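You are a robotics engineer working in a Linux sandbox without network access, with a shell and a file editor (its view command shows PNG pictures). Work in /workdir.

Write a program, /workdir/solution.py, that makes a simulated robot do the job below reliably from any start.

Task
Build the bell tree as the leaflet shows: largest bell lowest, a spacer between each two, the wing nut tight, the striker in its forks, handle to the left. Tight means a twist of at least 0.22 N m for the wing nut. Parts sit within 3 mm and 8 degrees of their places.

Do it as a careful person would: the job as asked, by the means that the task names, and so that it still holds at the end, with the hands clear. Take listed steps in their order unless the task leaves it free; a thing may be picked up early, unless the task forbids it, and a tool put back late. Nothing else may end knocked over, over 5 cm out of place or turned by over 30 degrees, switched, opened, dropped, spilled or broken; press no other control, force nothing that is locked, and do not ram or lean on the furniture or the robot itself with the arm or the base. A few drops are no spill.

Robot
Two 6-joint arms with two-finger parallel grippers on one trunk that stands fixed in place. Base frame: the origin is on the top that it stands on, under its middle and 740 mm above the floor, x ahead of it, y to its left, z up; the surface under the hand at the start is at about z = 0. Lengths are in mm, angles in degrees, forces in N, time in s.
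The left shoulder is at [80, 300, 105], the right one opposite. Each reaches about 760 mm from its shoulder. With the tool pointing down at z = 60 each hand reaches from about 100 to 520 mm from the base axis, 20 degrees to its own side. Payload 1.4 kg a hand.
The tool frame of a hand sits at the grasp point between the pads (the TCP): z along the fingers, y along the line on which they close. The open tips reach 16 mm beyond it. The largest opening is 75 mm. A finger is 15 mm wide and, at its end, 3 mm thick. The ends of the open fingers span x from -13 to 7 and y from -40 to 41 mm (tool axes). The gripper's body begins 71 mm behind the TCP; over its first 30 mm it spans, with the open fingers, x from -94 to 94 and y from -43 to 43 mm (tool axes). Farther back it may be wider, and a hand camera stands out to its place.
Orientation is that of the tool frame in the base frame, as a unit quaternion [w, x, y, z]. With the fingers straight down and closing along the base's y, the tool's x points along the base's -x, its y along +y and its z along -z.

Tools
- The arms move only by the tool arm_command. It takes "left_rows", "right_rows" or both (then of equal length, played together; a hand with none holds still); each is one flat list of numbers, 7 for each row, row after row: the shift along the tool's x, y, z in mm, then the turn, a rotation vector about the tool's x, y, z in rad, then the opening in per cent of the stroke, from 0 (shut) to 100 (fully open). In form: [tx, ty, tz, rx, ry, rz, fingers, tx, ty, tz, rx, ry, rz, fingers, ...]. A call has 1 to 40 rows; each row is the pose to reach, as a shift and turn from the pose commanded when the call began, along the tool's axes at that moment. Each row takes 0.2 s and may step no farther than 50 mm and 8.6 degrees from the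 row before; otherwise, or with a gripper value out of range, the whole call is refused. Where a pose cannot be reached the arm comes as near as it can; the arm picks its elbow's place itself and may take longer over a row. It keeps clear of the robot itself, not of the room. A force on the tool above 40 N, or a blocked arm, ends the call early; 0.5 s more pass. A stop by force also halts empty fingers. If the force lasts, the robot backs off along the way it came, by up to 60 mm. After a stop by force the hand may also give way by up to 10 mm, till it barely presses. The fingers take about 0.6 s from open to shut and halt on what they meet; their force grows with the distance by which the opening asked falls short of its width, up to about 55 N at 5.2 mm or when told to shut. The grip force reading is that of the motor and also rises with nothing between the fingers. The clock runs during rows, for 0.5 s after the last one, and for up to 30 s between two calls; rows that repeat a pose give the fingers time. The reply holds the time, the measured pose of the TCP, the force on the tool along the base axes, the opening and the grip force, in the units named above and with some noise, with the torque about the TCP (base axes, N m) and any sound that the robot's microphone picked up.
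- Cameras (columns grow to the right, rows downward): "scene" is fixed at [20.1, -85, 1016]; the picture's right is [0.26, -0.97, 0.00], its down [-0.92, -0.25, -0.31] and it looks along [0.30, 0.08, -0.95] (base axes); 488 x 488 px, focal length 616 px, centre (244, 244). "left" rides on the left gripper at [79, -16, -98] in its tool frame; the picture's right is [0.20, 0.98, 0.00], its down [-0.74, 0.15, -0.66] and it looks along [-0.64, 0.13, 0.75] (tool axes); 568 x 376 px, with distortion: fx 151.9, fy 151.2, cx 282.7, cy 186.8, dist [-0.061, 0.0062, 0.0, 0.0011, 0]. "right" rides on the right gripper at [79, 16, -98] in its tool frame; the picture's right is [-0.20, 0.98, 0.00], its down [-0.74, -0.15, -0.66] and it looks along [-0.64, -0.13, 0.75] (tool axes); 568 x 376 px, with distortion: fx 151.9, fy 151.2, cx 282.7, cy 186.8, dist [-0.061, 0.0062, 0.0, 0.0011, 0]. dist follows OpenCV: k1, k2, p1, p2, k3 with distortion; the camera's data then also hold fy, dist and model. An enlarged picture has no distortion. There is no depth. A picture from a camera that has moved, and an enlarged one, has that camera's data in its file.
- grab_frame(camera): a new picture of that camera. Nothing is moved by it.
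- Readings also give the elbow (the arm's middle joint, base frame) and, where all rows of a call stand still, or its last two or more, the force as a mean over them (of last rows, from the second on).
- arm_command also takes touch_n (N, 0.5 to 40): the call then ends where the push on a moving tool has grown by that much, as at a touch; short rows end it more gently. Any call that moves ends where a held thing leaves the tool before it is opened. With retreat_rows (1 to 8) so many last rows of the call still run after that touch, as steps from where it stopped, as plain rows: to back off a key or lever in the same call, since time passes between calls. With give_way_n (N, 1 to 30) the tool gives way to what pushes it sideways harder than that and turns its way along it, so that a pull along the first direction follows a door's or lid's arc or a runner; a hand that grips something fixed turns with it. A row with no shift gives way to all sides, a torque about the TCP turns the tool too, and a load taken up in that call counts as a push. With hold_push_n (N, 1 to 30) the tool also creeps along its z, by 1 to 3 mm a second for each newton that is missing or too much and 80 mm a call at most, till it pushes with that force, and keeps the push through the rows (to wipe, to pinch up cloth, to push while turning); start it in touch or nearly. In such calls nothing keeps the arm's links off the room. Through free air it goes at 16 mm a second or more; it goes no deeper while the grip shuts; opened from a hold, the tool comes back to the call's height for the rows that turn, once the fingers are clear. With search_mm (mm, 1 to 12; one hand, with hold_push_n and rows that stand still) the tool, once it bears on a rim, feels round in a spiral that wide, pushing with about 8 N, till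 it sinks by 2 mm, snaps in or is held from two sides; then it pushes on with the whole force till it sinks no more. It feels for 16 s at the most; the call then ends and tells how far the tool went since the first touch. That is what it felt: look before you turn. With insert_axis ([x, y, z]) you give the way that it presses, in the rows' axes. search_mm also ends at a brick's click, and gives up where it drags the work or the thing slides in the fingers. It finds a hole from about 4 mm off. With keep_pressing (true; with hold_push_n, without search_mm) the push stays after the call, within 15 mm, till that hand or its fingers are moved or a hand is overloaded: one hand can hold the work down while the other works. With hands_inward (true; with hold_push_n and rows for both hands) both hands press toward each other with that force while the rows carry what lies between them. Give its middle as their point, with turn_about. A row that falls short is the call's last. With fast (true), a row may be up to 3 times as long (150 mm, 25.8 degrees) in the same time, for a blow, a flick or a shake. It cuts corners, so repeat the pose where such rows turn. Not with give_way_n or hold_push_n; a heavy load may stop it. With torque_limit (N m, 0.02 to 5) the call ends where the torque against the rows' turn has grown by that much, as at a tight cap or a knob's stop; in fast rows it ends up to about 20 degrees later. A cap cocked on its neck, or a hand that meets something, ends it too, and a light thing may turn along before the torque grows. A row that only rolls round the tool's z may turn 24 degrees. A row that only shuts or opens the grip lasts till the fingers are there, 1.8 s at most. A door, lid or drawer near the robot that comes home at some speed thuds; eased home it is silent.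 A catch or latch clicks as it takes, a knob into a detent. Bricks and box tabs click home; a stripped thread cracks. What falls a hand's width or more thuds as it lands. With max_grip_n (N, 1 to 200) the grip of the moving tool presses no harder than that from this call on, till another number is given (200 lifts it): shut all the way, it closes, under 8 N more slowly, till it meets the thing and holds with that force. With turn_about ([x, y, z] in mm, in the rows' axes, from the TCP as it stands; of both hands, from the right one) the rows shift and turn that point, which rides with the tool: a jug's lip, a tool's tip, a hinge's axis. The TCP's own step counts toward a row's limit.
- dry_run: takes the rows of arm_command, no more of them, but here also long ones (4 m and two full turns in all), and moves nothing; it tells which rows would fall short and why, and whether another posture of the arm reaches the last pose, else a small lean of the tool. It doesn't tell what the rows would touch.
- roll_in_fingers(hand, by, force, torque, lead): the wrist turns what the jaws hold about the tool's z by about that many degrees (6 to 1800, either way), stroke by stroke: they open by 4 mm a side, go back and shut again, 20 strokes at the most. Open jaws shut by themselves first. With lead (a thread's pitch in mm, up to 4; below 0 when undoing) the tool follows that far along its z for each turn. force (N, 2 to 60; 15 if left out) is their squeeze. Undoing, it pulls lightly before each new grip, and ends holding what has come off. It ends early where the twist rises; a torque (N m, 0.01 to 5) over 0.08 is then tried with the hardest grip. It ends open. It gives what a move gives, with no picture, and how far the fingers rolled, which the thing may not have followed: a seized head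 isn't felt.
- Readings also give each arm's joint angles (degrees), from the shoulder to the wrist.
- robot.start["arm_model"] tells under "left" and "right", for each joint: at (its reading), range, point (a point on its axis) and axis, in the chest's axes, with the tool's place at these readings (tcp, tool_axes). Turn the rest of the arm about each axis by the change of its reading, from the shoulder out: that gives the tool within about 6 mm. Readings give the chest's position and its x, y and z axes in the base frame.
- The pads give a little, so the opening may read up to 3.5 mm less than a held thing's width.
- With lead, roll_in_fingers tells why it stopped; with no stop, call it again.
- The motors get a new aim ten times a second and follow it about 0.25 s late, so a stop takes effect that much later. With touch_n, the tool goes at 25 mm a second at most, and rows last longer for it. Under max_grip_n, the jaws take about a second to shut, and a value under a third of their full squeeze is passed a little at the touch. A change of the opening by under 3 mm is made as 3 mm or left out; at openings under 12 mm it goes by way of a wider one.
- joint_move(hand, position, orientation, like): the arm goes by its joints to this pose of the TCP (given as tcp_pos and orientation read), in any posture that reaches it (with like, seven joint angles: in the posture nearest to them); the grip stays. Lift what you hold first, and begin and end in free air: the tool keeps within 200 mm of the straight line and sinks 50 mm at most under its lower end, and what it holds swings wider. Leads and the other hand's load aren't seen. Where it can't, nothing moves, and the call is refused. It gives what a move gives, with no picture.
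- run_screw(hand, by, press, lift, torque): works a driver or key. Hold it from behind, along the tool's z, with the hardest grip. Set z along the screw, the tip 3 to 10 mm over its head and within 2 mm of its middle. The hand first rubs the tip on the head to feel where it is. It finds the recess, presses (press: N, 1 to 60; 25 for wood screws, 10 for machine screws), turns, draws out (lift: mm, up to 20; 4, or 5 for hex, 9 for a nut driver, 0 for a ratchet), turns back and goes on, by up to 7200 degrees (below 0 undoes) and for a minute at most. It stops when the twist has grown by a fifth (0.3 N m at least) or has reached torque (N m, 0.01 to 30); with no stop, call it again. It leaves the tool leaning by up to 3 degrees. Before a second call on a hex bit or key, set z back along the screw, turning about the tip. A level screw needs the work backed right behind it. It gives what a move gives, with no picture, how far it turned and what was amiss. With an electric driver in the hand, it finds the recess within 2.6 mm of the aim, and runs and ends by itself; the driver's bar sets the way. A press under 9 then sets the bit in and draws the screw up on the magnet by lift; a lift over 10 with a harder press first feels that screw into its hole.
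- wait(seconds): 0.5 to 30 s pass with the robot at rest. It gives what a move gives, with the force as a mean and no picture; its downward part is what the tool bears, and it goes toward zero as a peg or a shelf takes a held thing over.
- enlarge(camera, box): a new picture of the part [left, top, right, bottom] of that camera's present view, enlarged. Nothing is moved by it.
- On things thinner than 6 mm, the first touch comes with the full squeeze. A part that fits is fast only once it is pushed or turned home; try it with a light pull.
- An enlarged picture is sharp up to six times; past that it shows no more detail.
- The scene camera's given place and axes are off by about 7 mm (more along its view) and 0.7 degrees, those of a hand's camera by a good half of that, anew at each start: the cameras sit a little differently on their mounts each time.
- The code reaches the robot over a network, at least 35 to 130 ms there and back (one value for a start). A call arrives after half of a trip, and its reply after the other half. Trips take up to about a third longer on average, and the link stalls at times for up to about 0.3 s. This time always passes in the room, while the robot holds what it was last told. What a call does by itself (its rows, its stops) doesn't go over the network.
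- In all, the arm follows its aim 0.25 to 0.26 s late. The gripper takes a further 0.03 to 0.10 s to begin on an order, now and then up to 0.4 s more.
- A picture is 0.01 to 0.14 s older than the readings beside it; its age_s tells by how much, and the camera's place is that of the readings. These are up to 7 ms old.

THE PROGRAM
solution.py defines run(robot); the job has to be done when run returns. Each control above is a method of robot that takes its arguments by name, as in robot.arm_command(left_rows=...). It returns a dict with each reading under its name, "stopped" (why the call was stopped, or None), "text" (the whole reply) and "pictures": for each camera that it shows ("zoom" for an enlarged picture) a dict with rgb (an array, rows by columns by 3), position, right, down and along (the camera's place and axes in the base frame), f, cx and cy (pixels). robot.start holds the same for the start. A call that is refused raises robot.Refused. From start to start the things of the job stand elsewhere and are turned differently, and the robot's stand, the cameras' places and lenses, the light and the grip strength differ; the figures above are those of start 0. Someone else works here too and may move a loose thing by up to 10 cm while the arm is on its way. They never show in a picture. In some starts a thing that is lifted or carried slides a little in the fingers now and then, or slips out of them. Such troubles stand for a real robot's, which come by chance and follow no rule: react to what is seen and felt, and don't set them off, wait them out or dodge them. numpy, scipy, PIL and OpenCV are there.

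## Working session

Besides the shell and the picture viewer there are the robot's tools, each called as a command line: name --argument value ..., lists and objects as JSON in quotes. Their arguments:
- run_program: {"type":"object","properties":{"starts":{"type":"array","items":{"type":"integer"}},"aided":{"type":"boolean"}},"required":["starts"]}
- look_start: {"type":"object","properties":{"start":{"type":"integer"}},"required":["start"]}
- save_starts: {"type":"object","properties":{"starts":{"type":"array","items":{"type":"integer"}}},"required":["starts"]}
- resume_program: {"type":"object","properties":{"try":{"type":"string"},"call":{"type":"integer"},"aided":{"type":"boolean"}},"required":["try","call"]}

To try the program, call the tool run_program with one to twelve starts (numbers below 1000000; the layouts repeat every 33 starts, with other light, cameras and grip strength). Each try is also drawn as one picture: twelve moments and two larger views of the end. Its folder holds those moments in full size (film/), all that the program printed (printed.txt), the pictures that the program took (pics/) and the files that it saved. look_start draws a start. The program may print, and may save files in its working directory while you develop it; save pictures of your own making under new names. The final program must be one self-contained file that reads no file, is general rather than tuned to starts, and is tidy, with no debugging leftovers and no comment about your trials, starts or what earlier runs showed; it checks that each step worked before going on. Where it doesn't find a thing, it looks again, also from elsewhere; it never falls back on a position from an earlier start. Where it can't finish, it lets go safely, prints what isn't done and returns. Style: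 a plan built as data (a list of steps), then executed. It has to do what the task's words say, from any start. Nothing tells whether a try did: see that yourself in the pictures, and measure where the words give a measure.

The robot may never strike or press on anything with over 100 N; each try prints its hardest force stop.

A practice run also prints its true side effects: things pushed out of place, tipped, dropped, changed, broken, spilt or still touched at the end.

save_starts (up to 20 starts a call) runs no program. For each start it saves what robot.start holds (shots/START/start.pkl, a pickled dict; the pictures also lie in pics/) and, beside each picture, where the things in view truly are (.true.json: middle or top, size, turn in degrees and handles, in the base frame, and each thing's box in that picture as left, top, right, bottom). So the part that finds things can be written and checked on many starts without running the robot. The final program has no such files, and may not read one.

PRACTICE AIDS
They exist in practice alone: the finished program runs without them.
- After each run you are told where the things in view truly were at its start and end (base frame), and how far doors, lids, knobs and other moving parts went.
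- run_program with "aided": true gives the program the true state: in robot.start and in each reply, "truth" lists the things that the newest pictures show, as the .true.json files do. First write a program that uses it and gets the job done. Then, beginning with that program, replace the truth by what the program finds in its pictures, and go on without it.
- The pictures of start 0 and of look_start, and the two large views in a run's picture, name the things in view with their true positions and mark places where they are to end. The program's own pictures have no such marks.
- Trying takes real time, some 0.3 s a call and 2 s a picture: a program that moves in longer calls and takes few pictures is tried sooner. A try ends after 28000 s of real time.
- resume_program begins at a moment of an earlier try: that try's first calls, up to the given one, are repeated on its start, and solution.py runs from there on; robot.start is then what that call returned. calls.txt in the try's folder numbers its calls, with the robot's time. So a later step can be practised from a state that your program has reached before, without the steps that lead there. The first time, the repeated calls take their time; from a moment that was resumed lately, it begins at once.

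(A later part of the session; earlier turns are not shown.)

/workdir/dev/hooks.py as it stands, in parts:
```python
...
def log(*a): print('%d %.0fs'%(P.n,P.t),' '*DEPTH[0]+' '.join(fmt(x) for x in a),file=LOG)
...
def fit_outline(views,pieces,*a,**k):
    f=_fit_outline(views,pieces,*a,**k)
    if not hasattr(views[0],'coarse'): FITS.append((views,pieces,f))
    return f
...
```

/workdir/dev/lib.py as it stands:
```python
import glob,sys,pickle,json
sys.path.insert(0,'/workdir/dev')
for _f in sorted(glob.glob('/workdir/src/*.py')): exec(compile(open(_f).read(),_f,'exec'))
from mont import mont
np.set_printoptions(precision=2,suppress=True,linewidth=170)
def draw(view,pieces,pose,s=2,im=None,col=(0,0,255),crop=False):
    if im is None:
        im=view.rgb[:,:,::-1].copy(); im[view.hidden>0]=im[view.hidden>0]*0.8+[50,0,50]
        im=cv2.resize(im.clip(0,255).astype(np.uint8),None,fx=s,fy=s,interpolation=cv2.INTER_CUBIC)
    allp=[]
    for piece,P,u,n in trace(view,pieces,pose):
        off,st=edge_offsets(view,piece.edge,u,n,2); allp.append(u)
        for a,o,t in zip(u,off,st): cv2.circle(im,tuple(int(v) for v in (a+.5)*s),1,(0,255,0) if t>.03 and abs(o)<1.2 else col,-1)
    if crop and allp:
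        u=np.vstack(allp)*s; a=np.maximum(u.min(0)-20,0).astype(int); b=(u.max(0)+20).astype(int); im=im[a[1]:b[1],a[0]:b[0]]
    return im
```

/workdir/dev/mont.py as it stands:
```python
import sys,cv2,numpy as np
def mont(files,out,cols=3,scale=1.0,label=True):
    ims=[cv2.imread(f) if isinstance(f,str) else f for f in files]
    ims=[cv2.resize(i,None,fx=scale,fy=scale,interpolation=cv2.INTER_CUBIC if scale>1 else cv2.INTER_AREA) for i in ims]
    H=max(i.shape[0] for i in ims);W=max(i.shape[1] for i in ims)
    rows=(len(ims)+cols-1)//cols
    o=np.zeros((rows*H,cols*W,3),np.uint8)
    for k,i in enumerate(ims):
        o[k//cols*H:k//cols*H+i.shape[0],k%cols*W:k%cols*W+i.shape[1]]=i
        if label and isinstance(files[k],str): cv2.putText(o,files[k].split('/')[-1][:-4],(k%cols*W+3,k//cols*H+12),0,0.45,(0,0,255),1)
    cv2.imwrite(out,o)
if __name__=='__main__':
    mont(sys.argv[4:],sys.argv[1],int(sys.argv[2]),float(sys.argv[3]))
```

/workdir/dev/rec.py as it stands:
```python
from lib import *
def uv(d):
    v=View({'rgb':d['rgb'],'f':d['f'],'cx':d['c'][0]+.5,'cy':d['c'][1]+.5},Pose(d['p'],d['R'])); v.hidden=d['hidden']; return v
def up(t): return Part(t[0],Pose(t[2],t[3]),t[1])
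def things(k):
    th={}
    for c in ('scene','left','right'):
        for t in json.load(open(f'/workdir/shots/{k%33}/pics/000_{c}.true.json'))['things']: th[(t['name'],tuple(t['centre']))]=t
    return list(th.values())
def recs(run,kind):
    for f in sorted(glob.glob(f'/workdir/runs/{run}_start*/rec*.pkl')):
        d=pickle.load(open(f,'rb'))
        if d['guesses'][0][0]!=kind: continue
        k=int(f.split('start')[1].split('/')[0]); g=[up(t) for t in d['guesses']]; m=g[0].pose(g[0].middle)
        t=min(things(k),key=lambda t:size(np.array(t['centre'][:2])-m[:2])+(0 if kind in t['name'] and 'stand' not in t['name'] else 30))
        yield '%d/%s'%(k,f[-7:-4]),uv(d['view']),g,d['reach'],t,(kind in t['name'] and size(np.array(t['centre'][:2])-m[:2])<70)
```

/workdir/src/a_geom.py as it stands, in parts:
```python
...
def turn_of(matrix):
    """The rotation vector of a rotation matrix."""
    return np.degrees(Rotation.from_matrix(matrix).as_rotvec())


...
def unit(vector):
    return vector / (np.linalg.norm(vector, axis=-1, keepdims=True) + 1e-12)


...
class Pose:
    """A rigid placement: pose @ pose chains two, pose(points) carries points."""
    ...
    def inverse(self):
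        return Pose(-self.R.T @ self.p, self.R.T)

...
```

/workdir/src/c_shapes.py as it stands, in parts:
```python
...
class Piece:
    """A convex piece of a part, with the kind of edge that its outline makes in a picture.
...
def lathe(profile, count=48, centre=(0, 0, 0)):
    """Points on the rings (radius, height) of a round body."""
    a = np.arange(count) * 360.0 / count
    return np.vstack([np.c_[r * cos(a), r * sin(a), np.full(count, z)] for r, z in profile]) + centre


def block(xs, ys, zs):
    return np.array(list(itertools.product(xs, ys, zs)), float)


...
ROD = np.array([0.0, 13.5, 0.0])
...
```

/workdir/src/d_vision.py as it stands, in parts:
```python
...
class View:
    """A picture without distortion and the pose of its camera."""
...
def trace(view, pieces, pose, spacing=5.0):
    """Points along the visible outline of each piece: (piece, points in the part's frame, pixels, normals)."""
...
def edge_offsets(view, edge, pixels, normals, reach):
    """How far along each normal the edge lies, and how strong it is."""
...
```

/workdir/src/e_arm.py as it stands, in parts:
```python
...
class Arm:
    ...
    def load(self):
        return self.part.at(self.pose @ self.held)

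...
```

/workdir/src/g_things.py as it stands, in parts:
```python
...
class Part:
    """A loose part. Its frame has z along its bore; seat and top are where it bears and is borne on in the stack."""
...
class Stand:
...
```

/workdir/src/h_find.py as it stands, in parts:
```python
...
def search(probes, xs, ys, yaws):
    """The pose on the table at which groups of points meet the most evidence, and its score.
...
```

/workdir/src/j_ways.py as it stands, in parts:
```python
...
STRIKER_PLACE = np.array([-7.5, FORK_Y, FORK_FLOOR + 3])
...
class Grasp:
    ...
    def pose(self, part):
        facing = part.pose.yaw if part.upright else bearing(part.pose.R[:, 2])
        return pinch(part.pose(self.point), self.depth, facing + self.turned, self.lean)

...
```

```bash
cd /workdir && grep "swing\|twist\|pull_tight\|STOP\|TROUBLE" runs/035_start14/log.txt | tail -42 | cut -c1-140 | head -40; sed -n '/STEP lay/,$p' runs/035_start14/log.txt | cut -c1-200 | head -50; cat dev/tplan.out | cut -c1-230
```

```text
805 1045s swing to 42 at 43 True Mz -0.07 op 61.50 F [2.4 0.9 1.5] nut <[ 389.1 -115.4  167.2] y-48 t0>
809 1054s swing to -26 at -25 True Mz 0.07 op 40.90 F [-1.2 -2.7 -0.2] nut <[ 389.1 -115.4  167.2] y-48 t0>
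809 1054s twist 0.07 h -24.7 op 40.90
812 1062s swing to 88 at 88 True Mz -0.05 op 61.90 F [-3.8  0.7 -1.4] nut <[ 389.1 -115.4  167. ] y-115 t0>
816 1064s swing to 88 at 88 True Mz -0.02 op 61.90 F [-3.   0.8 -1.4] nut <[ 390.4 -114.7  167.2] y-115 t0>
819 1076s swing to -26 at -25 True Mz 0.07 op 14.80 F [-0.8 -2.7  0.4] nut <[ 390.4 -114.7  167.2] y-115 t0>
819 1076s twist 0.07 h -24.7 op 14.80
822 1082s swing to 43 at 42 True Mz -0.04 op 62.50 F [-3.6 -1.  -1.7] nut <[ 390.4 -114.7  166.8] y-47 t0>
826 1084s swing to 43 at 43 True Mz -0.04 op 62.50 F [-1.   0.5 -1.7] nut <[ 389.7 -115.4  167. ] y-47 t0>
828 1094s swing to -26 at -25 True Mz 0.09 op 40.90 F [-1.9 -3.   0.1] nut <[ 389.7 -115.4  167. ] y-47 t0>
828 1094s twist 0.09 h -25.2 op 40.90
831 1102s swing to 87 at 87 True Mz -0.01 op 61.90 F [-3.5  0.8 -2.1] nut <[ 389.7 -115.4  166.8] y-115 t0>
835 1105s swing to 87 at 87 True Mz -0.03 op 61.90 F [-4.5 -0.1 -1.6] nut <[ 391.  -115.4  166.6] y-115 t0>
837 1115s swing to -26 at -25 True Mz 0.09 op 14.80 F [-1.3 -1.9 -0.3] nut <[ 391.  -115.4  166.6] y-115 t0>
837 1115s twist 0.09 h -24.5 op 14.80
840 1121s swing to 43 at 43 True Mz -0.04 op 61.60 F [-2.8 -0.1 -2.3] nut <[ 391.  -115.4  166.2] y-47 t0>
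844 1124s swing to 43 at 44 True Mz -0.02 op 61.60 F [3.7 0.4 1.3] nut <[ 389.8 -115.7  166.3] y-47 t0>
848 1134s swing to -26 at -25 True Mz 0.04 op 40.90 F [-2.9 -2.1 -2.2] nut <[ 389.8 -115.7  166.3] y-47 t0>
848 1134s twist 0.04 h -24.6 op 40.90
851 1142s swing to 88 at 88 True Mz -0.04 op 61.90 F [-4.1  1.  -1.1] nut <[ 389.8 -115.7  166.1] y-115 t0>
855 1145s swing to 88 at 88 True Mz -0.01 op 61.90 F [-3.9  0.  -1.8] nut <[ 391.1 -115.4  165.8] y-115 t0>
858 1156s swing to -26 at -25 True Mz 0.10 op 14.80 F [-1.9 -3.6 -0.1] nut <[ 391.1 -115.4  165.8] y-115 t0>
858 1156s twist 0.10 h -24.6 op 14.80
861 1162s swing to 43 at 42 True Mz -0.03 op 62.50 F [-3.2 -0.7 -2. ] nut <[ 391.1 -115.4  165.4] y-47 t0>
865 1165s swing to 43 at 44 True Mz -0.01 op 62.50 F [1.7 1.  0.5] nut <[ 389.6 -115.4  165.8] y-47 t0>
869 1175s swing to -26 at -25 True Mz 0.05 op 40.90 F [-2.7 -2.  -1.6] nut <[ 389.6 -115.4  165.8] y-47 t0>
869 1175s twist 0.05 h -24.7 op 40.90
872 1183s swing to 88 at 88 True Mz -0.06 op 61.90 F [-4.7  0.4 -1.6] nut <[ 389.6 -115.4  165.6] y-115 t0>
876 1186s swing to 88 at 88 True Mz -0.06 op 61.90 F [-3.   0.  -1.6] nut <[ 390.7 -115.6  165.5] y-115 t0>
879 1198s swing to -26 at -25 True Mz 0.08 op 14.80 F [-2.2 -2.4  0.1] nut <[ 390.7 -115.6  165.5] y-115 t0>
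879 1198s twist 0.08 h -24.8 op 14.80
882 1203s swing to 43 at 42 True Mz -0.03 op 62.40 F [-2.8 -0.9 -0.8] nut <[ 390.7 -115.6  165.1] y-47 t0>
886 1206s swing to 43 at 43 True Mz -0.08 op 62.40 F [-0.4  1.  -1.4] nut <[ 389.4 -115.5  165.2] y-47 t0>
890 1216s swing to -26 at -25 True Mz 0.10 op 40.90 F [-2.1 -2.4  0.2] nut <[ 389.4 -115.5  165.2] y-47 t0>
890 1216s twist 0.10 h -24.6 op 40.90
893 1223s swing to 88 at 88 True Mz -0.03 op 61.90 F [-3.7  1.1 -2.7] nut <[ 389.4 -115.5  164.9] y-115 t0>
897 1226s swing to 88 at 88 True Mz -0.07 op 61.90 F [-4.1  1.2 -2.7] nut <[ 390.5 -115.8  164.9] y-115 t0>
899 1239s STOP stopped in row 40 (right hand): the torque grew by the amount asked; the commanded pose is
899 1239s swing to -26 at -22 False Mz -0.17 op 14.70 F [0.2 1.6 2.7] nut <[ 390.5 -115.8  164.9] y-115 t0>
899 1239s > pull_tight right [ 390.5 -115.8  172.9] 50 -26.14
904 1245s STEP lay the striker in its forks
904 1245s > take striker<[ 329.5 -387.6    8. ] y-9 t1> right lean 20 turned 0 at [0. 0. 0.]
907 1251s   inspect -> striker<[ 329.8 -390.4    7.8] y-8 t1> 0.99/100 
907 1251s  confirm right striker<[ 329.8 -390.4    7.8] y-8 t1> -> True  
908 1253s  move z27 off [-0.8  0.6 -1.3] 0.5 deg op 23.60 F [0.9 0.1 2.3]
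909 1253s  refit striker moved [-0.7 -0.6 -0.6] turn [-0.  -0.2 -0.1] 0.99/108
910 1254s  move z9 off [-1.   0.7 -0.6] 0.4 deg op 23.60 F [0.3 0.8 1. ]
911 1254s  refit striker moved [-0.3 -0.   0.1] turn [-0.  -0.2 -0.2] 0.99/108
918 1262s  move z4 off [ 0.2 -1.1  0.5] 0.2 deg op 23.60 F [ 3.3 -0.9 -0.4]
920 1265s  move z49 off [-0.4 -0.3 -0.9] 0.0 deg op 4.60 F [-0.1  1.3 -3. ]
921 1265s   refit striker moved [-0.7  0.3 -0.1] turn [ 0.1 -0.1 -0.1] 1.00/86
921 1265s  sight_held -> True 0.99/108 0.99/108 1.00/86 
923 1269s  refit striker moved [ 0.   0.2 -0.8] turn [-0.1 -0.2 -0.1] 1.00/88
923 1269s sight_held -> True 1.00/88 
925 1269s sight_near -> <[ 393.3 -123.2    0.6] y24 t2> 0.91/668 0.91/668 
925 1269s  seat [ -4.7 -73.5  79.1]
927 1272s move z43 off [ 0.8  0.7 -0.8] 0.2 deg op 4.60 F [ 2.6 -1.  -0.5]
928 1272s  refit striker moved [ 0.1 -0.  -0.3] turn [ 0.  -0.1 -0. ] 0.95/83
928 1272s sight_held -> True 0.95/83 
930 1272s sight_near -> <[ 393.9 -123.7    0.8] y24 t1> 0.82/612 0.82/612 
930 1272s  seat [ -6.9 -65.2  46.7]
937 1281s move z29 off [ 1.3 -0.8  0.9] 0.5 deg op 4.60 seat [ -6.8 -67.3  33.6] F [ 1.7 -1.5  4.5]
939 1284s move z69 off [ 0.9  0.2 -2. ] 0.3 deg op 14.50 F [-1.2 -0.4 -2. ]
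941 1284s  sight_near -> <[ 394.2 -123.7    0.8] y24 t2> 0.84/319 0.82/639 
942 1284s sight_fitted -> None 0.45/40 
945 1289s  sight_near -> <[ 393.8 -127.8    1. ] y23 t1> 0.84/269 0.78/528 
946 1289s sight_fitted -> None 0.19/32 
949 1295s  sight_near -> <[ 395.5 -125.4   -1.7] y24 t1> 0.78/254 0.74/529 
950 1295s sight_fitted -> None 0.16/27 
950 1295s > recover
955 1306s > scan right
956 1306s scan -> view  
957 1310s > scan right
958 1310s scan -> view  
959 1316s > scan right
960 1316s scan -> view  
962 1324s > scan left
963 1324s scan -> view  
965 1330s > scan right
966 1330s scan -> view  
968 1336s > scan left
969 1336s scan -> view  
971 1342s > scan right
972 1342s scan -> view  
973 1345s > scan right
974 1345s scan -> view  
975 1349s > scan right
976 1349s scan -> view  
977 1354s > scan right
978 1354s scan -> view  
0 96:r35d39 spa:l35d26 88:l35d15 spa:l35d6 80:r35d3 spa:l30d3 72:l35d3 spa:l30d3 64:r35d3 spa:FAIL 56:r35d3 nut[l34>120,60]:r45a100 turn:r50/120 str:r35x-58r30 46s
1 96:r35d39 spa:l35d26 88:l35d15 spa:l35d6 80:r35d3 spa:l30d3 72:l30d3 spa:r30d3 64:r35d3 spa[l0>300,-90]:r30d3 56:r30d3 nut[l-32>330,-119]:l35a80 turn:r45/108 str:l35x0r30 47s
2 96:l35d39 spa:l35d26 88:l35d15 spa:l30d10 80:r35d3 spa:l30d3 72:l35d3 spa:r40d26 64:r35d3 spa:l30d3 56:l30d3 nut[l0>390,300]:l40a80 turn:l50/112 str[l5>150,-30]:l35x-76r30 34s
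3 96:r35d39 spa:r35d26 88:r35d15 spa:r35d6 80:r35d3 spa[r-15>180,0]:r30d3 72:r30d3 spa? 64:r50d10 spa? 56:r30d3 nut:r45a100 turn:r45/112 str:r20x62r30 25s
4 96:r35d39 spa:r35d26 88:r35d15 spa:r35d6 80:r35d3 spa:r30d3 72:r30d3 spa:r30d3 64:r55d10 spa? 56:r50d3 nut[l42>240,-29]:r45a100 turn:r45/112 str[r35>450,-420]:r5x62r0 28s
5 96[r50>360,-390]:r35d39 spa:r35d26 88:r35d15 spa:r35d6 80:r35d3 spa:r30d3 72:r30d3 spa:r30d3 64[drag80]:r50d10 spa:r30d3 56:r45d3 nut:r45a100 turn:r50/120 str:r35x-76r30 31s
6 96:r35d39 spa:l35d26 88:l35d15 spa:l35d6 80:r35d3 spa:r35d3 72:l30d3 spa:l30d3 64:r30d3 spa:l30d3 56:r30d3 nut:l45a100 turn:l50/120 str:r5x-58r30 32s
7 96:r35d39 spa:r35d26 88:r35d15 spa:r25d15 80:r35d3 spa? 72:r35d3 spa? 64:r50d10 spa? 56:r30d3 nut:r35a80 turn:r45/112 str[r5>390,-360]:r20x15r30 29s
8 96:r35d39 spa:r35d26 88:r35d15 spa:r35d6 80:r35d3 spa:r30d3 72:r35d3 spa:l45d26 64:r50d10 spa? 56:r30d3 nut:r45a100 turn:r45/112 str[r5>390,-330]:r20x15r30 30s
9 96:r35d39 spa:l35d26 88:l35d15 spa:l35d6 80:r35d3 spa:l30d3 72:l35d3 spa:r45d26 64:r35d3 spa:l30d3 56:r35d3 nut:l45a100 turn:l50/120 str:l35x-76r-30 33s
10 96:r35d39 spa:r35d26 88:r35d15 spa:r30d10 80:r35d3 spa:r30d3 72:r35d3 spa:r30d3 64:r50d10 spa? 56:r35d3 nut:r40a80 turn:r50/104 str:r5x62r0 36s
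11 96:r35d39 spa:l35d26 88:l35d15 spa:l35d6 80:r30d3 spa:l30d3 72:l30d3 spa:l30d3 64:r30d3 spa:l30d3 56:r30d3 nut:l45a100 turn:l50/120 str:r35x-76r30 42s
12 96:r35d39 spa:l35d26 88:l35d15 spa:l35d6 80:r35d3 spa:l30d3 72:l35d3 spa:l30d3 64:r30d3 spa[l-30>120,60]:l30d3 56:r30d3 nut:l45a100 turn:l50/120 str:r-25x15r30 47s
13 96:r35d39 spa:l35d26 88:l35d15 spa:l35d6 80:r35d3 spa:l30d3 72:l30d3 spa:l30d3 64:r35d3 spa:FAIL 56:r35d3 nut[l0>360,180]:l45a100 turn:l50/120 str:r5x62r30 39s
14 96:r35d39 spa:r35d26 88:r35d15 spa:r35d6 80:r35d3 spa:r30d3 72:r35d3 spa:r35d3 64:r50d10 spa:r30d3 56:r30d3 nut:r35a80 turn:r50/120 str:r20x62r30 31s
15 96:r35d39 spa:r35d26 88:r35d15 spa:r35d6 80:r35d3 spa:r30d3 72:r30d3 spa:r30d3 64:r35d3 spa:r30d3 56:r30d3 nut[l15>239,-29]:r30a60 turn:r45/112 str:r5x62r30 35s
16 96:r35d39 spa:l35d26 88:l35d15 spa:l35d6 80:r35d3 spa:l30d3 72:l35d3 spa:r45d26 64:r35d3 spa[l-15>210,0]:l30d3 56:r35d3 nut:l45a100 turn:l50/120 str:r35x62r30 32s
17 96:r35d39 spa:l35d26 88:l35d15 spa:l35d6 80:r35d3 spa:l30d3 72:l30d3 spa:l25d3 64:r30d3 spa:l30d3 56:r30d3 nut:r45a100 turn:l50/120 str:r20x62r30 38s
18 96:r35d39 spa:r35d26 88:r35d15 spa:r25d15 80:r35d3 spa:r30d3 72:r35d3 spa:r35d3 64:r35d3 spa:r30d3 56:r30d3 nut:l45a60 turn:r45/112 str:r20x-76r30 33s
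19 96:l35d39 spa:l15d39 88:l35d15 spa:l35d6 80:l35d3 spa:l30d3 72:l35d3 spa:r45d26 64:r50d10 spa:l30d3 56:l35d3 nut:l35a60 turn:l45/104 str[l5>150,-30]:l35x-58r30 31s
20 96:l35d39 spa:l35d26 88:l35d15 spa:l35d6 80:l35d3 spa[l-15>330,420]:l30d3 72:l30d3 spa:FAIL 64:r40d10 spa? 56:l30d3 nut:l35a80 turn:l45/112 str[l5>180,0]:l5x62r0 31s
21 96:r35d39 spa:r35d26 88:r35d15 spa:r35d6 80:r35d3 spa:r30d3 72:r35d3 spa:r30d3 64:r50d10 spa[l45>179,0]:r30d3 56:r50d3 nut[l-32>269,-59]:r45a100 turn:r50/120 str[r5>360,-420]:r35x-58r30 38s
22 96:r35d39 spa:l35d26 88:l35d15 spa:l35d6 80:r30d3 spa:l30d3 72:l35d3 spa:r35d3 64:r30d3 spa? 56:r30d3 nut:l45a100 turn:l50/120 str:r35x-76r30 32s
23 96:r35d39 spa:l35d26 88:l35d15 spa:l35d6 80:r35d3 spa:l30d3 72:l35d3 spa:l30d3 64:r35d3 spa[l-15>390,300]:l30d3 56:r35d3 nut:l45a100 turn:l50/120 str:r35x62r30 34s
24 96:r35d39 spa:l35d26 88:l35d15 spa:l35d6 80:r30d3 spa:l30d3 72:l35d3 spa:l30d3 64:r30d3 spa:l30d3 56:r30d3 nut:l45a100 turn:l50/120 str:l35x-76r30 33s
25 96:r35d39 spa:l35d26 88:l35d15 spa:r35d6 80:r35d3 spa:l30d3 72:l35d3 spa[l0>150,30]:l30d3 64:r35d3 spa? 56:r35d3 nut[l-32>179,0]:l40a80 turn:r50/120 str:r35x-58r30 36s
26 96[r50>300,-420]:r35d39 spa:r35d26 88:r35d15 spa:r35d6 80[r50>330,-420]:r30d3 spa:r30d3 72:r30d3 spa:r30d3 64[drag80]:r50d10 spa:r25d3 56:r50d3 nut:r45a100 turn:r50/120 str:r35x0r30 32s
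27 96:r35d39 spa:r35d26 88:r35d15 spa:r35d6 80[r50>180,30]:r30d3 spa:r25d3 72:r30d3 spa:r30d3 64:r50d10 spa:r30d3 56:r45d3 nut[r34>329,-119]:r45a100 turn:r45/112 str[r5>330,-150]:r-10x-58r30 30s
28 96:r35d39 spa:l35d26 88:l35d15 spa:l35d6 80:r35d3 spa:l30d3 72:l30d3 spa[l0>300,-60]:l30d3 64:r35d3 spa? 56:r30d3 nut:r40a80 turn:r45/100 str:r5x-58r0 41s
29 96:r35d39 spa:r35d26 88:r35d15 spa:r35d6 80:r35d3 spa:r30d3 72:r35d3 spa:r35d3 64:r50d10 spa:l40d3 56:r35d3 nut:r40a80 turn:r50/120 str[r5>390,-360]:r20x15r30 30s
30 96:l35d39 spa:l35d26 88:l35d15 spa:l35d6 80:r35d3 spa:r35d3 72:l35d3 spa:l30d3 64:r35d3 spa:l35d3 56:r35d3 nut[l0>390,300]:l45a80 turn:r50/119 str:r35x-76r30 32s
31 96[r50>270,-480]:r35d39 spa:r35d26 88:r35d15 spa:r35d6 80[r50>480,-420]:r35d3 spa:r30d3 72:r30d3 spa:r30d3 64[drag80]:r50d10 spa:r30d3 56:r45d3 nut[r-32>329,-120]:r35a80 turn:r50/120 str:r5x62r30 33s
32 96:r35d39 spa:l35d26 88:l35d15 spa:l35d6 80:r35d3 spa:l35d3 72:r35d3 spa:l35d3 64:r30d3 spa:l35d3 56:r30d3 nut:l45a80 turn:l50/112 str:r20x-76r30 37s
```

View /workdir/runs/035_start14/film.png

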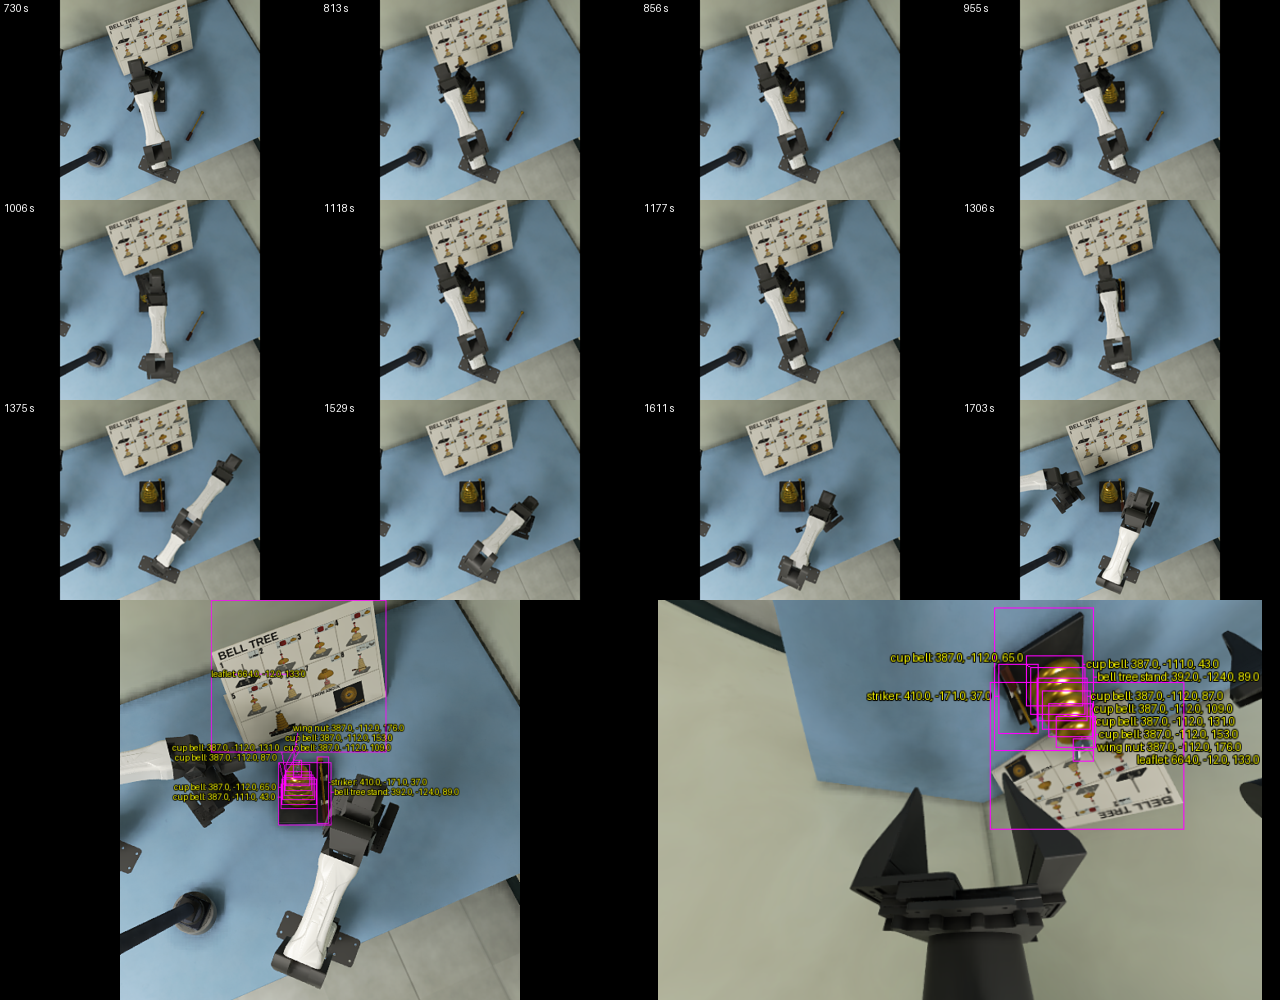

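```bash
cd /workdir && grep "twist\|pull_tight" runs/035_start14/log.txt | tail -4; cd runs/035_start14 && ls d09[2-5]*.jpg | head -20; python3 ../../dev/mont.py /tmp/m.png 3 0.9 d0928*.jpg d0930*.jpg d0941*.jpg d0942*.jpg d0946*.jpg d0950*.jpg
```

```text
890 1216s twist 0.10 h -24.6 op 40.90
899 1239s > pull_tight right [ 390.5 -115.8  172.9] 50 -26.14
901 1241s  twist 0.53 h -22.8 op 14.70
901 1241s pull_tight -> True  
d0921_082_sight_held.jpg
d0921_083_sight_held.jpg
d0921_084_sight_held.jpg
d0923_085_sight_held.jpg
d0925_086_sight_near.jpg
d0925_087_sight_near.jpg
d0928_088_sight_held.jpg
d0930_089_sight_near.jpg
d0930_090_sight_near.jpg
d0941_091_sight_near.jpg
d0941_092_sight_near.jpg
d0942_093_sight_fitted.jpg
d0945_094_sight_near.jpg
d0945_095_sight_near.jpg
d0946_096_sight_fitted.jpg
d0949_097_sight_near.jpg
d0949_098_sight_near.jpg
d0950_099_sight_fitted.jpg
```

View /tmp/m.png

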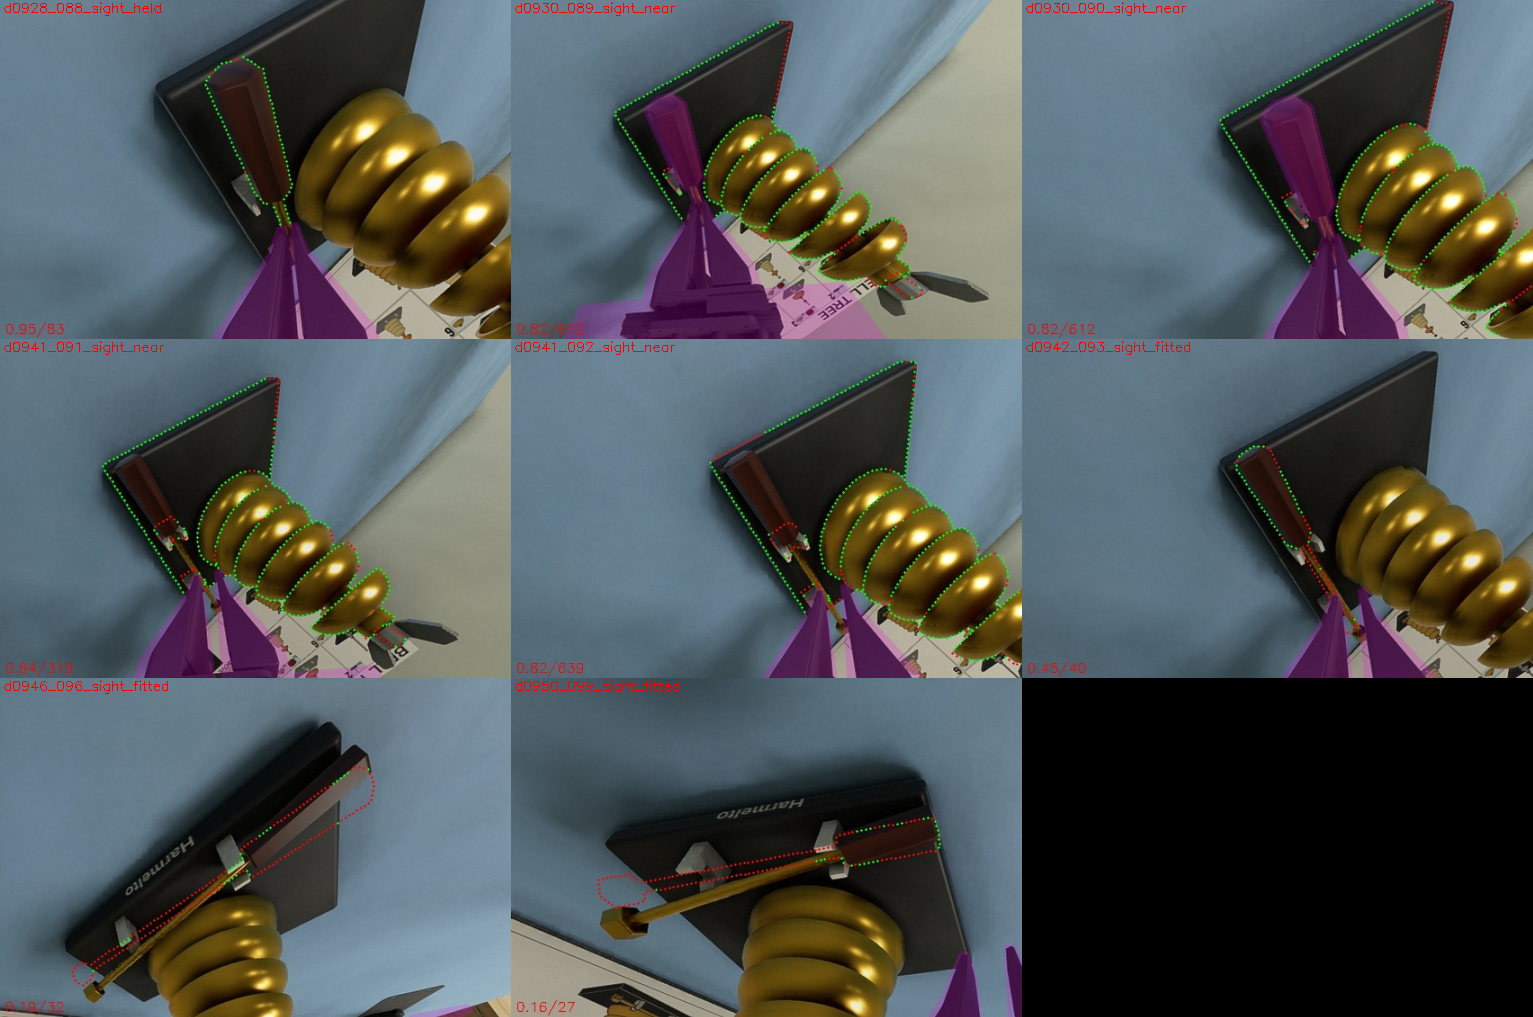

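```bash
cd /workdir && python3 - <<'E'
import re
for run in ('031','035'):
    L=[l for l in open(f'runs/{run}_start14/log.txt') if 'swing to' in l]
    tot=0; prev=None; out=[]
    for l in L:
        m=re.search(r'at (-?\d+) (\w+) Mz (\S+) op (\S+).*?(\d+\.\d*) *\] y(-?\d+)',l)
        h,op=float(m[1]),float(m[4])
        if op<50: tot+=prev-h; out.append('%d(%.0f,%s,z%s)'%(tot,op,m[3],m[5]))
        prev=h
    print(run,' '.join(out))
E
sed -n '/^89[7-9]\|^90[0-4]/p' runs/035_start14/log.txt | cut -c1-170; grep -n "" runs/035_start14/calls.txt | tail -5 | cut -c1-200; grep "^ *\(89[6-9]\|90[0-4]\)\b" runs/035_start14/calls.txt | cut -c1-250
```

```text
031 17(16,0.09,z172.) 108(41,0.05,z172.4) 195(16,0.12,z171.8) 288(41,0.08,z171.8) 374(16,0.12,z171.4) 468(41,0.09,z171.) 554(16,0.06,z170.6) 648(41,0.11,z170.7) 735(16,0.08,z170.2) 829(41,0.07,z169.3) 915(16,0.10,z169.3) 1009(41,0.06,z168.9) 1096(16,0.08,z169.) 1190(41,0.07,z168.5) 1277(16,0.05,z168.1) 1371(41,0.07,z167.6) 1458(16,0.08,z167.4) 1552(41,0.07,z167.1) 1639(16,0.08,z167.) 1733(41,0.11,z166.6) 1820(16,0.09,z166.5) 1914(41,0.10,z165.9) 1988(15,0.11,z166.) 2007(16,0.12,z165.2) 2096(41,0.15,z165.1) 2139(15,-0.14,z165.) 2140(16,-0.28,z165.6) 2143(16,-0.30,z165.6) 2145(16,-0.30,z165.8) 2148(16,-0.28,z165.1) 2152(16,-0.32,z165.5)
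035 55(15,0.13,z172.6) 122(41,0.12,z171.6) 235(15,0.07,z171.6) 304(41,0.07,z171.3) 417(15,0.08,z171.7) 485(41,0.09,z170.4) 598(15,0.07,z170.4) 666(41,0.06,z170.4) 779(15,0.08,z169.9) 848(41,0.05,z169.) 960(15,0.07,z169.2) 1028(41,0.06,z168.8) 1139(15,0.04,z168.2) 1208(41,0.10,z168.1) 1321(15,0.05,z168.1) 1389(41,0.07,z167.2) 1502(15,0.07,z167.2) 1570(41,0.09,z167.) 1682(15,0.09,z166.6) 1751(41,0.04,z166.3) 1864(15,0.10,z165.8) 1933(41,0.05,z165.8) 2046(15,0.08,z165.5) 2114(41,0.10,z165.2) 2224(15,-0.17,z164.9)
897 1226s swing to 88 at 88 True Mz -0.07 op 61.90 F [-4.1  1.2 -2.7] nut <[ 390.5 -115.8  164.9] y-115 t0>
899 1239s STOP stopped in row 40 (right hand): the torque grew by the amount asked; the commanded pose is
899 1239s swing to -26 at -22 False Mz -0.17 op 14.70 F [0.2 1.6 2.7] nut <[ 390.5 -115.8  164.9] y-115 t0>
899 1239s > pull_tight right [ 390.5 -115.8  172.9] 50 -26.14
901 1241s  twist 0.53 h -22.8 op 14.70
901 1241s pull_tight -> True  
904 1245s move z201 off [-0.3  0.3  1.9] 0.5 deg op 62.50 F [-0.5 -1.8 -2.5]
904 1245s STEP lay the striker in its forks
904 1245s > take striker<[ 329.5 -387.6    8. ] y-9 t1> right lean 20 turned 0 at [0. 0. 0.]
1145:1145 1698.0 s enlarge
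1146:1146 1699.5 s wait
1147:1147 1700.7 s arm_command
1148:1148 1701.8 s wait
1149:1149 1702.9 s arm_command
896 1224.8 s enlarge
897 1226.2 s arm_command
898 1227.8 s arm_command
899 1239.1 s arm_command
900 1239.9 s joint_move
901 1241.3 s arm_command
902 1242.3 s arm_command
903 1243.7 s arm_command
904 1245.3 s arm_command
```

```bash
cd /workdir && cat dev/tnear.py; cat > /tmp/t.py <<'E'
import sys; sys.path.insert(0,'/workdir/dev')
from lib import *
def V(d):
    v=View(dict(rgb=d['rgb'],f=d['f'],cx=d['c'][0]+.5,cy=d['c'][1]+.5),Pose(d['p'],d['R'])); v.hidden=d['hidden']; return v
ims=[]
for n in ('0925','0930','0941','0945','0949'):
    d=pickle.load(open(f'runs/035_start14/near{n}.pkl','rb')); views=[V(v) for v in d['views']]
    st=Stand(Pose(*d['stand'])); st.stack=[Part(k,Pose(),w) for k,w in d['stack']]
    out=Pose(*d['out'])
    for tilt,wb in ((.7,1),(3,1),(3,.2),(3,0.01)):
        shape=st.shape()
        for p in shape:
            if 3<=p.layer<20: p.weight*=wb
        f=fit_outline(views,shape,out,(6,6,6,tilt,tilt,2),st.pose,ROD+90*Z,(6,4,3,2,2))
        print(n,tilt,wb,'target in old fit',out.inverse()(f.pose(STRIKER_PLACE))-STRIKER_PLACE,'turn',turn_of(out.R.T@f.pose.R),'tilt %.1f'%f.pose.tilt,'%.2f'%f.support,'plate %.2f'%f.shares[shape[0]],'forks %.2f'%np.mean([f.shares[p] for p in shape[1:7] if p in f.shares]))
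    if n in('0930','0945','0949'): cv2.imwrite(f'/tmp/n{n}.png',draw(views[1],shape,f.pose))
E
python3 /tmp/t.py; python3 dev/mont.py /tmp/m.png 2 0.7 /tmp/n09*.png
```

```text
from rec import *
def nears(runs,felt=True):
    for run in runs:
        for f in sorted(glob.glob(f'/workdir/runs/{run}_start*/near*.pkl')):
            d=pickle.load(open(f,'rb'))
            if felt!=('felt' in d): continue
            st=Stand(Pose(*d['stand'])); st.stack=[Part(k,Pose(),w) for k,w in d['stack']]
            yield f.split('start')[1].replace('/near',':')[:-4],[uv(v) for v in d['views']],st,d
if __name__=='__main__':
    E=[]; ims=[]
    for name,views,st,d in nears(sys.argv[1].split(',')):
        f=fit_near(views,st); e=rot_z(-d['heading'])@(d['felt']-f.pose(ROD_TIP)); E.append(e)
        print('%-8s %-11s %s%d'%(name,d['part'],d['hand'][0],d['lean']),e[:2].round(1),'%.2f'%f.support,turn_of(f.pose.R@st.pose.R.T).round(1),(f.pose(ROD_TIP)-st.pose(ROD_TIP)).round(1))
        if name in sys.argv[2:]: ims+=[draw(v,st.shape(),f.pose,1.5) for v in views]
    print('mean',np.mean(E,0),'sd',np.std(E,0))
    if ims: cv2.imwrite('/tmp/m.png',np.vstack([np.hstack(ims[i:i+2]) for i in range(0,len(ims),2)]))
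0925 0.7 1 target in old fit [ 0.  0. -0.] turn [-0.  0.  0.] tilt 1.6 0.91 plate 0.97 forks 0.35
0925 3 1 target in old fit [ 0.01 -0.02 -0.05] turn [ 0.07 -0.03  0.02] tilt 1.7 0.91 plate 0.97 forks 0.31
0925 3 0.2 target in old fit [ 0.03 -0.06  0.04] turn [0.08 0.12 0.02] tilt 1.6 0.88 plate 0.97 forks 0.24
0925 3 0.01 target in old fit [-0.57  0.17  2.56] turn [-1.08  0.06 -0.23] tilt 0.7 0.53 plate 1.00 forks 0.46
0930 0.7 1 target in old fit [ 0.01 -0.   -0.02] turn [0.02 0.01 0.01] tilt 1.4 0.82 plate 0.77 forks 0.47
0930 3 1 target in old fit [ 0.06 -0.02 -0.18] turn [0.21 0.   0.07] tilt 1.6 0.81 plate 0.80 forks 0.26
0930 3 0.2 target in old fit [ 0.31 -0.09 -0.72] turn [0.79 0.81 0.27] tilt 1.8 0.73 plate 0.97 forks 0.31
0930 3 0.01 target in old fit [-0.77  0.14  2.63] turn [-0.73  0.53 -0.19] tilt 0.5 0.53 plate 1.00 forks 0.52
0941 0.7 1 target in old fit [ 0.   -0.   -0.02] turn [0.01 0.01 0.01] tilt 1.5 0.82 plate 0.84 forks 0.54
0941 3 1 target in old fit [ 0.01 -0.01 -0.04] turn [ 0.07 -0.04  0.01] tilt 1.6 0.83 plate 0.86 forks 0.54
0941 3 0.2 target in old fit [ 0.07 -0.21 -0.08] turn [0.45 0.03 0.05] tilt 1.9 0.79 plate 0.94 forks 0.54
0941 3 0.01 target in old fit [-0.02  0.37  2.42] turn [-1.05  0.7  -0.01] tilt 0.4 0.53 plate 0.98 forks 0.47
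0945 0.7 1 target in old fit [-0. -0. -0.] turn [ 0. -0.  0.] tilt 0.8 0.78 plate 0.80 forks 0.48
0945 3 1 target in old fit [-0.    0.08 -0.05] turn [ 0.02 -0.01  0.01] tilt 0.8 0.78 plate 0.79 forks 0.48
0945 3 0.2 target in old fit [ 0.17 -0.6   0.73] turn [-0.11 -0.08  0.04] tilt 0.6 0.77 plate 0.83 forks 0.63
0945 3 0.01 target in old fit [ 0.33 -0.97  1.55] turn [-0.34 -0.16  0.11] tilt 0.4 0.67 plate 0.83 forks 0.67
0949 0.7 1 target in old fit [ 0.02 -0.02  0.01] turn [-0.    0.    0.03] tilt 0.6 0.74 plate 0.64 forks 0.44
0949 3 1 target in old fit [ 0.01  0.   -0.  ] turn [-0.03 -0.01 -0.01] tilt 0.7 0.74 plate 0.63 forks 0.43
0949 3 0.2 target in old fit [ 0.05 -0.12 -0.05] turn [0.08 0.   0.04] tilt 0.6 0.75 plate 0.65 forks 0.46
0949 3 0.01 target in old fit [ 0.68 -1.3   1.3 ] turn [0.67 1.02 0.61] tilt 0.6 0.54 plate 0.76 forks 0.30
```

View /tmp/m.png

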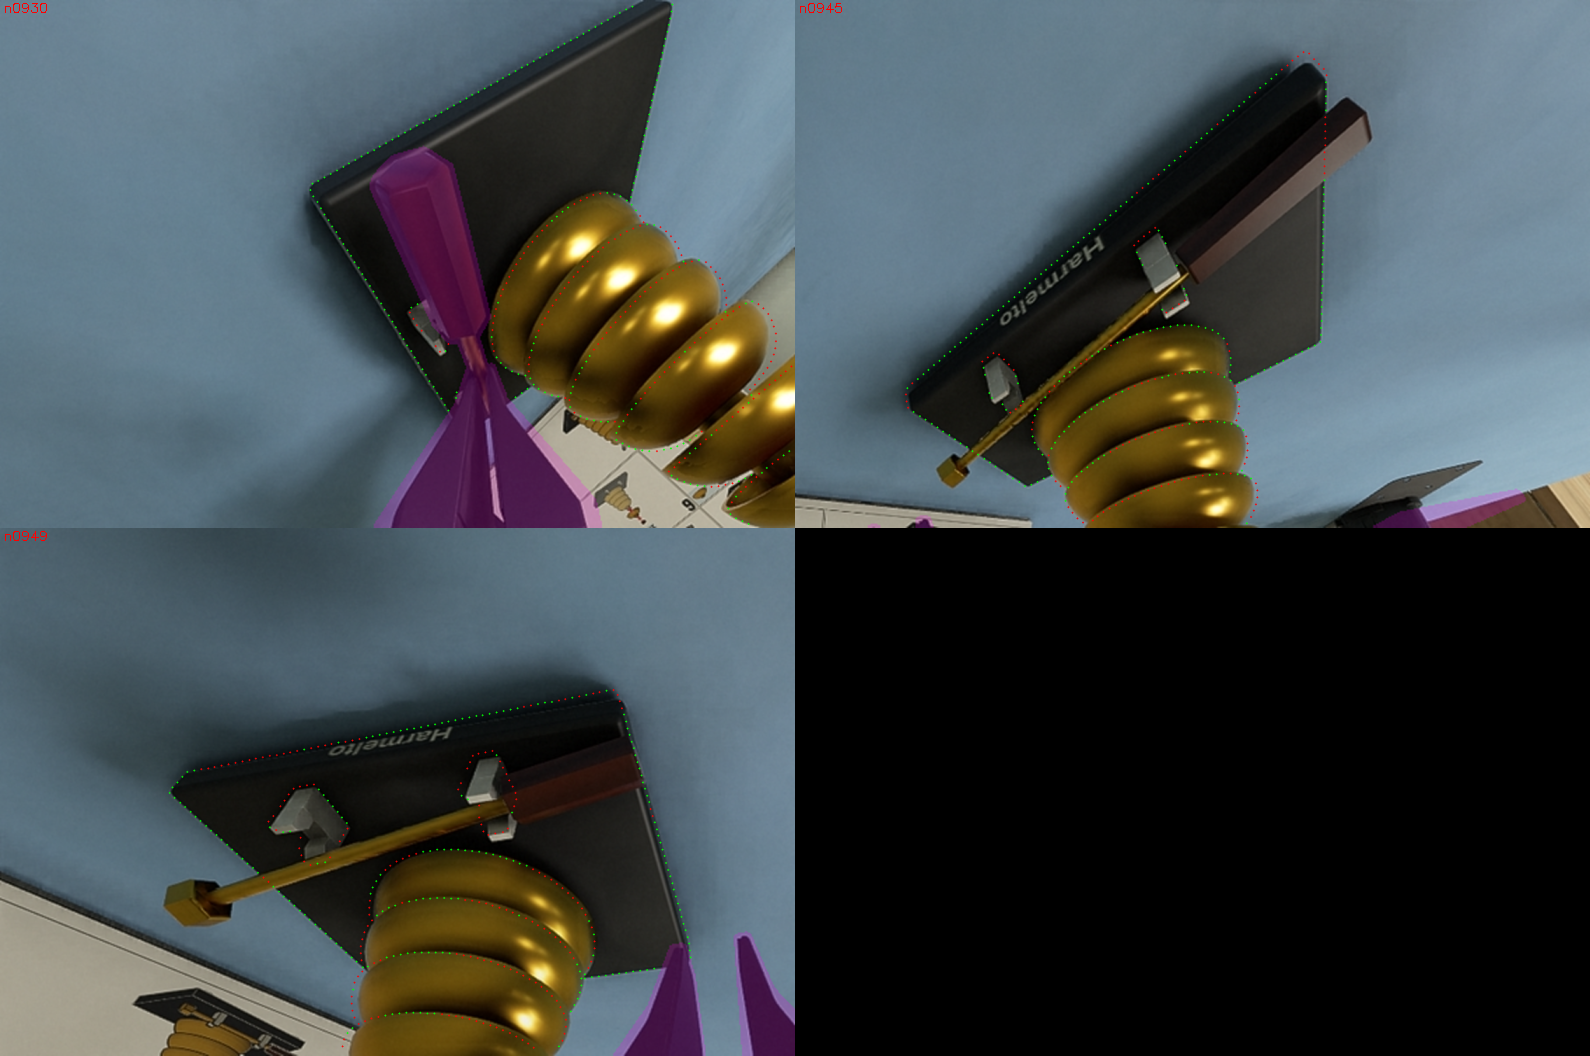

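```bash
cd /workdir && cat > dev/dims2.py <<'E'
import sys; sys.path.insert(0,'/workdir/dev')
from lib import *
def V(d):
    v=View(dict(rgb=d['rgb'],f=d['f'],cx=d['c'][0]+.5,cy=d['c'][1]+.5),Pose(d['p'],d['R'])); v.hidden=d['hidden']; return v
files=[f'runs/035_start14/near{n}.pkl' for n in ('0925','0930','0941','0945','0949')]+sorted(glob.glob('runs/031_start14/near1*.pkl'))[-5:]+sorted(glob.glob('runs/030_start14/near*.pkl'))[2:60:5]+sorted(glob.glob('runs/026_start9/near*.pkl'))[:3]
D=[]
for f in files:
    d=pickle.load(open(f,'rb')); st=Stand(Pose(*d['stand'])); st.stack=[Part(k,Pose(),w) for k,w in d['stack']]
    D.append([[V(v) for v in d['views']],st,Pose(*d['out'])])
p=dict(px=85,py=68.5,low=1.5,top=16,r=2.5,ftop=38,fy=9,fx=4,FY=-52.5,FX=35,slot=3.2,lead=7,knee=3,floor=29,fl=20,flr=18,sl=9,rody=13.5)
def shape(st,p):
    ball=unit(block(*[(-2,-1,0,1,2)]*3))*p['r']; r=p['r']
    pl=(block((r-p['px'],p['px']-r),(r-p['py']+13.5-p['rody'],p['py']-r+13.5-p['rody']),(p['low']+r,p['top']-r))[:,None]+ball).reshape(-1,3)
    from scipy.spatial import ConvexHull
    pl=pl[ConvexHull(pl).vertices]
    ps=[]
    for x in (-p['FX'],p['FX']):
        xs=(x-p['fx'],x+p['fx']); y=p['FY']
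        ps.append(block(xs,(y-p['fy'],y+p['fy']),(p['top'],p['floor'])))
        for s in(-1,1): ps.append(np.vstack([block(xs,(y+p['slot']*s,y+p['fy']*s),(p['floor']-1,p['ftop']-p['knee'])),block(xs,(y+p['lead']*s,y+p['fy']*s),(p['ftop'],))]))
    old=st.shape()
    return [Piece(pl,'dark'),*[Piece(a,'bright',1,.5) for a in ps],Piece(lathe([(p['flr'],p['fl'])],72,ROD),'bright',1),Piece(lathe([(p['sl'],p['fl']),(p['sl'],50)],48,ROD),'any',2,.5),*old[9:]]
def score(p,refit=True):
    tot=0
    for d in D:
        views,st,pose=d; sh=shape(st,p)
        if refit: pose=fit_outline(views,sh,pose,(6,6,6,2,2,2),st.pose,ROD+90*Z,(4,2.5)).pose
        if refit==2: d[2]=pose
        for v in views:
            for piece,_,u,n in trace(v,sh,pose):
                o,s=edge_offsets(v,piece.edge,u,n,3); tot+=((s>.03)*np.exp(-(o/1.0)**2)-.25).sum()*(2 if piece.layer==1 else 1)
    return tot
for it in range(3):
    best=score(p,2); best=score(p,1)
    for k in p:
        rf=k in('px','py','low','top','rody','r'); base=score(p,rf)
        for sg in (1,-1):
            moved=False
            while True:
                q=dict(p); q[k]+=sg*.5; s=score(q,rf)
                if s>base: p,base,moved=q,s,True
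                else: break
            if moved: break
        if rf: score(p,2)
    print(it,round(score(p,2)),p,flush=True)
for i in (1,3,4,10): cv2.imwrite(f'/tmp/n{i}.png',draw(D[i][0][1 if i<10 else 0],shape(D[i][1],p),D[i][2]))
E
timeout 560 python3 dev/dims2.py; python3 dev/mont.py /tmp/m.png 2 0.7 /tmp/n1.png /tmp/n3.png /tmp/n4.png /tmp/n10.png
```

```text
0 7391 {'px': 85, 'py': 68.5, 'low': 3.5, 'top': 16.5, 'r': 3.0, 'ftop': 39.0, 'fy': 9, 'fx': 4, 'FY': -52.5, 'FX': 35, 'slot': 4.2, 'lead': 6.5, 'knee': 3.5, 'floor': 29, 'fl': 20, 'flr': 18, 'sl': 9, 'rody': 13.5}
1 7645 {'px': 85.5, 'py': 68.5, 'low': 3.5, 'top': 17.0, 'r': 3.5, 'ftop': 39.0, 'fy': 9, 'fx': 4, 'FY': -52.5, 'FX': 35, 'slot': 4.2, 'lead': 6.5, 'knee': 3.5, 'floor': 29, 'fl': 20.5, 'flr': 18, 'sl': 9, 'rody': 13.5}[ WARN:0@0.015] global loadsave.cpp:275 findDecoder imread_('/tmp/n1.png'): can't open/read file: check file path/integrity
[ WARN:0@0.015] global loadsave.cpp:275 findDecoder imread_('/tmp/n3.png'): can't open/read file: check file path/integrity
[ WARN:0@0.015] global loadsave.cpp:275 findDecoder imread_('/tmp/n4.png'): can't open/read file: check file path/integrity
[ WARN:0@0.015] global loadsave.cpp:275 findDecoder imread_('/tmp/n10.png'): can't open/read file: check file path/integrity
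Traceback (most recent call last):
  File "/workdir/dev/mont.py", line 13, in <module>
    mont(sys.argv[4:],sys.argv[1],int(sys.argv[2]),float(sys.argv[3]))
    ~~~~^^^^^^^^^^^^^^^^^^^^^^^^^^^^^^^^^^^^^^^^^^^^^^^^^^^^^^^^^^^^^^
  File "/workdir/dev/mont.py", line 4, in mont
    ims=[cv2.resize(i,None,fx=scale,fy=scale,interpolation=cv2.INTER_CUBIC if scale>1 else cv2.INTER_AREA) for i in ims]
         ~~~~~~~~~~^^^^^^^^^^^^^^^^^^^^^^^^^^^^^^^^^^^^^^^^^^^^^^^^^^^^^^^^^^^^^^^^^^^^^^^^^^^^^^^^^^^^^^^
cv2.error: OpenCV(4.12.0) /io/opencv/modules/imgproc/src/resize.cpp:4208: error: (-215:Assertion failed) !ssize.empty() in function 'resize'
```

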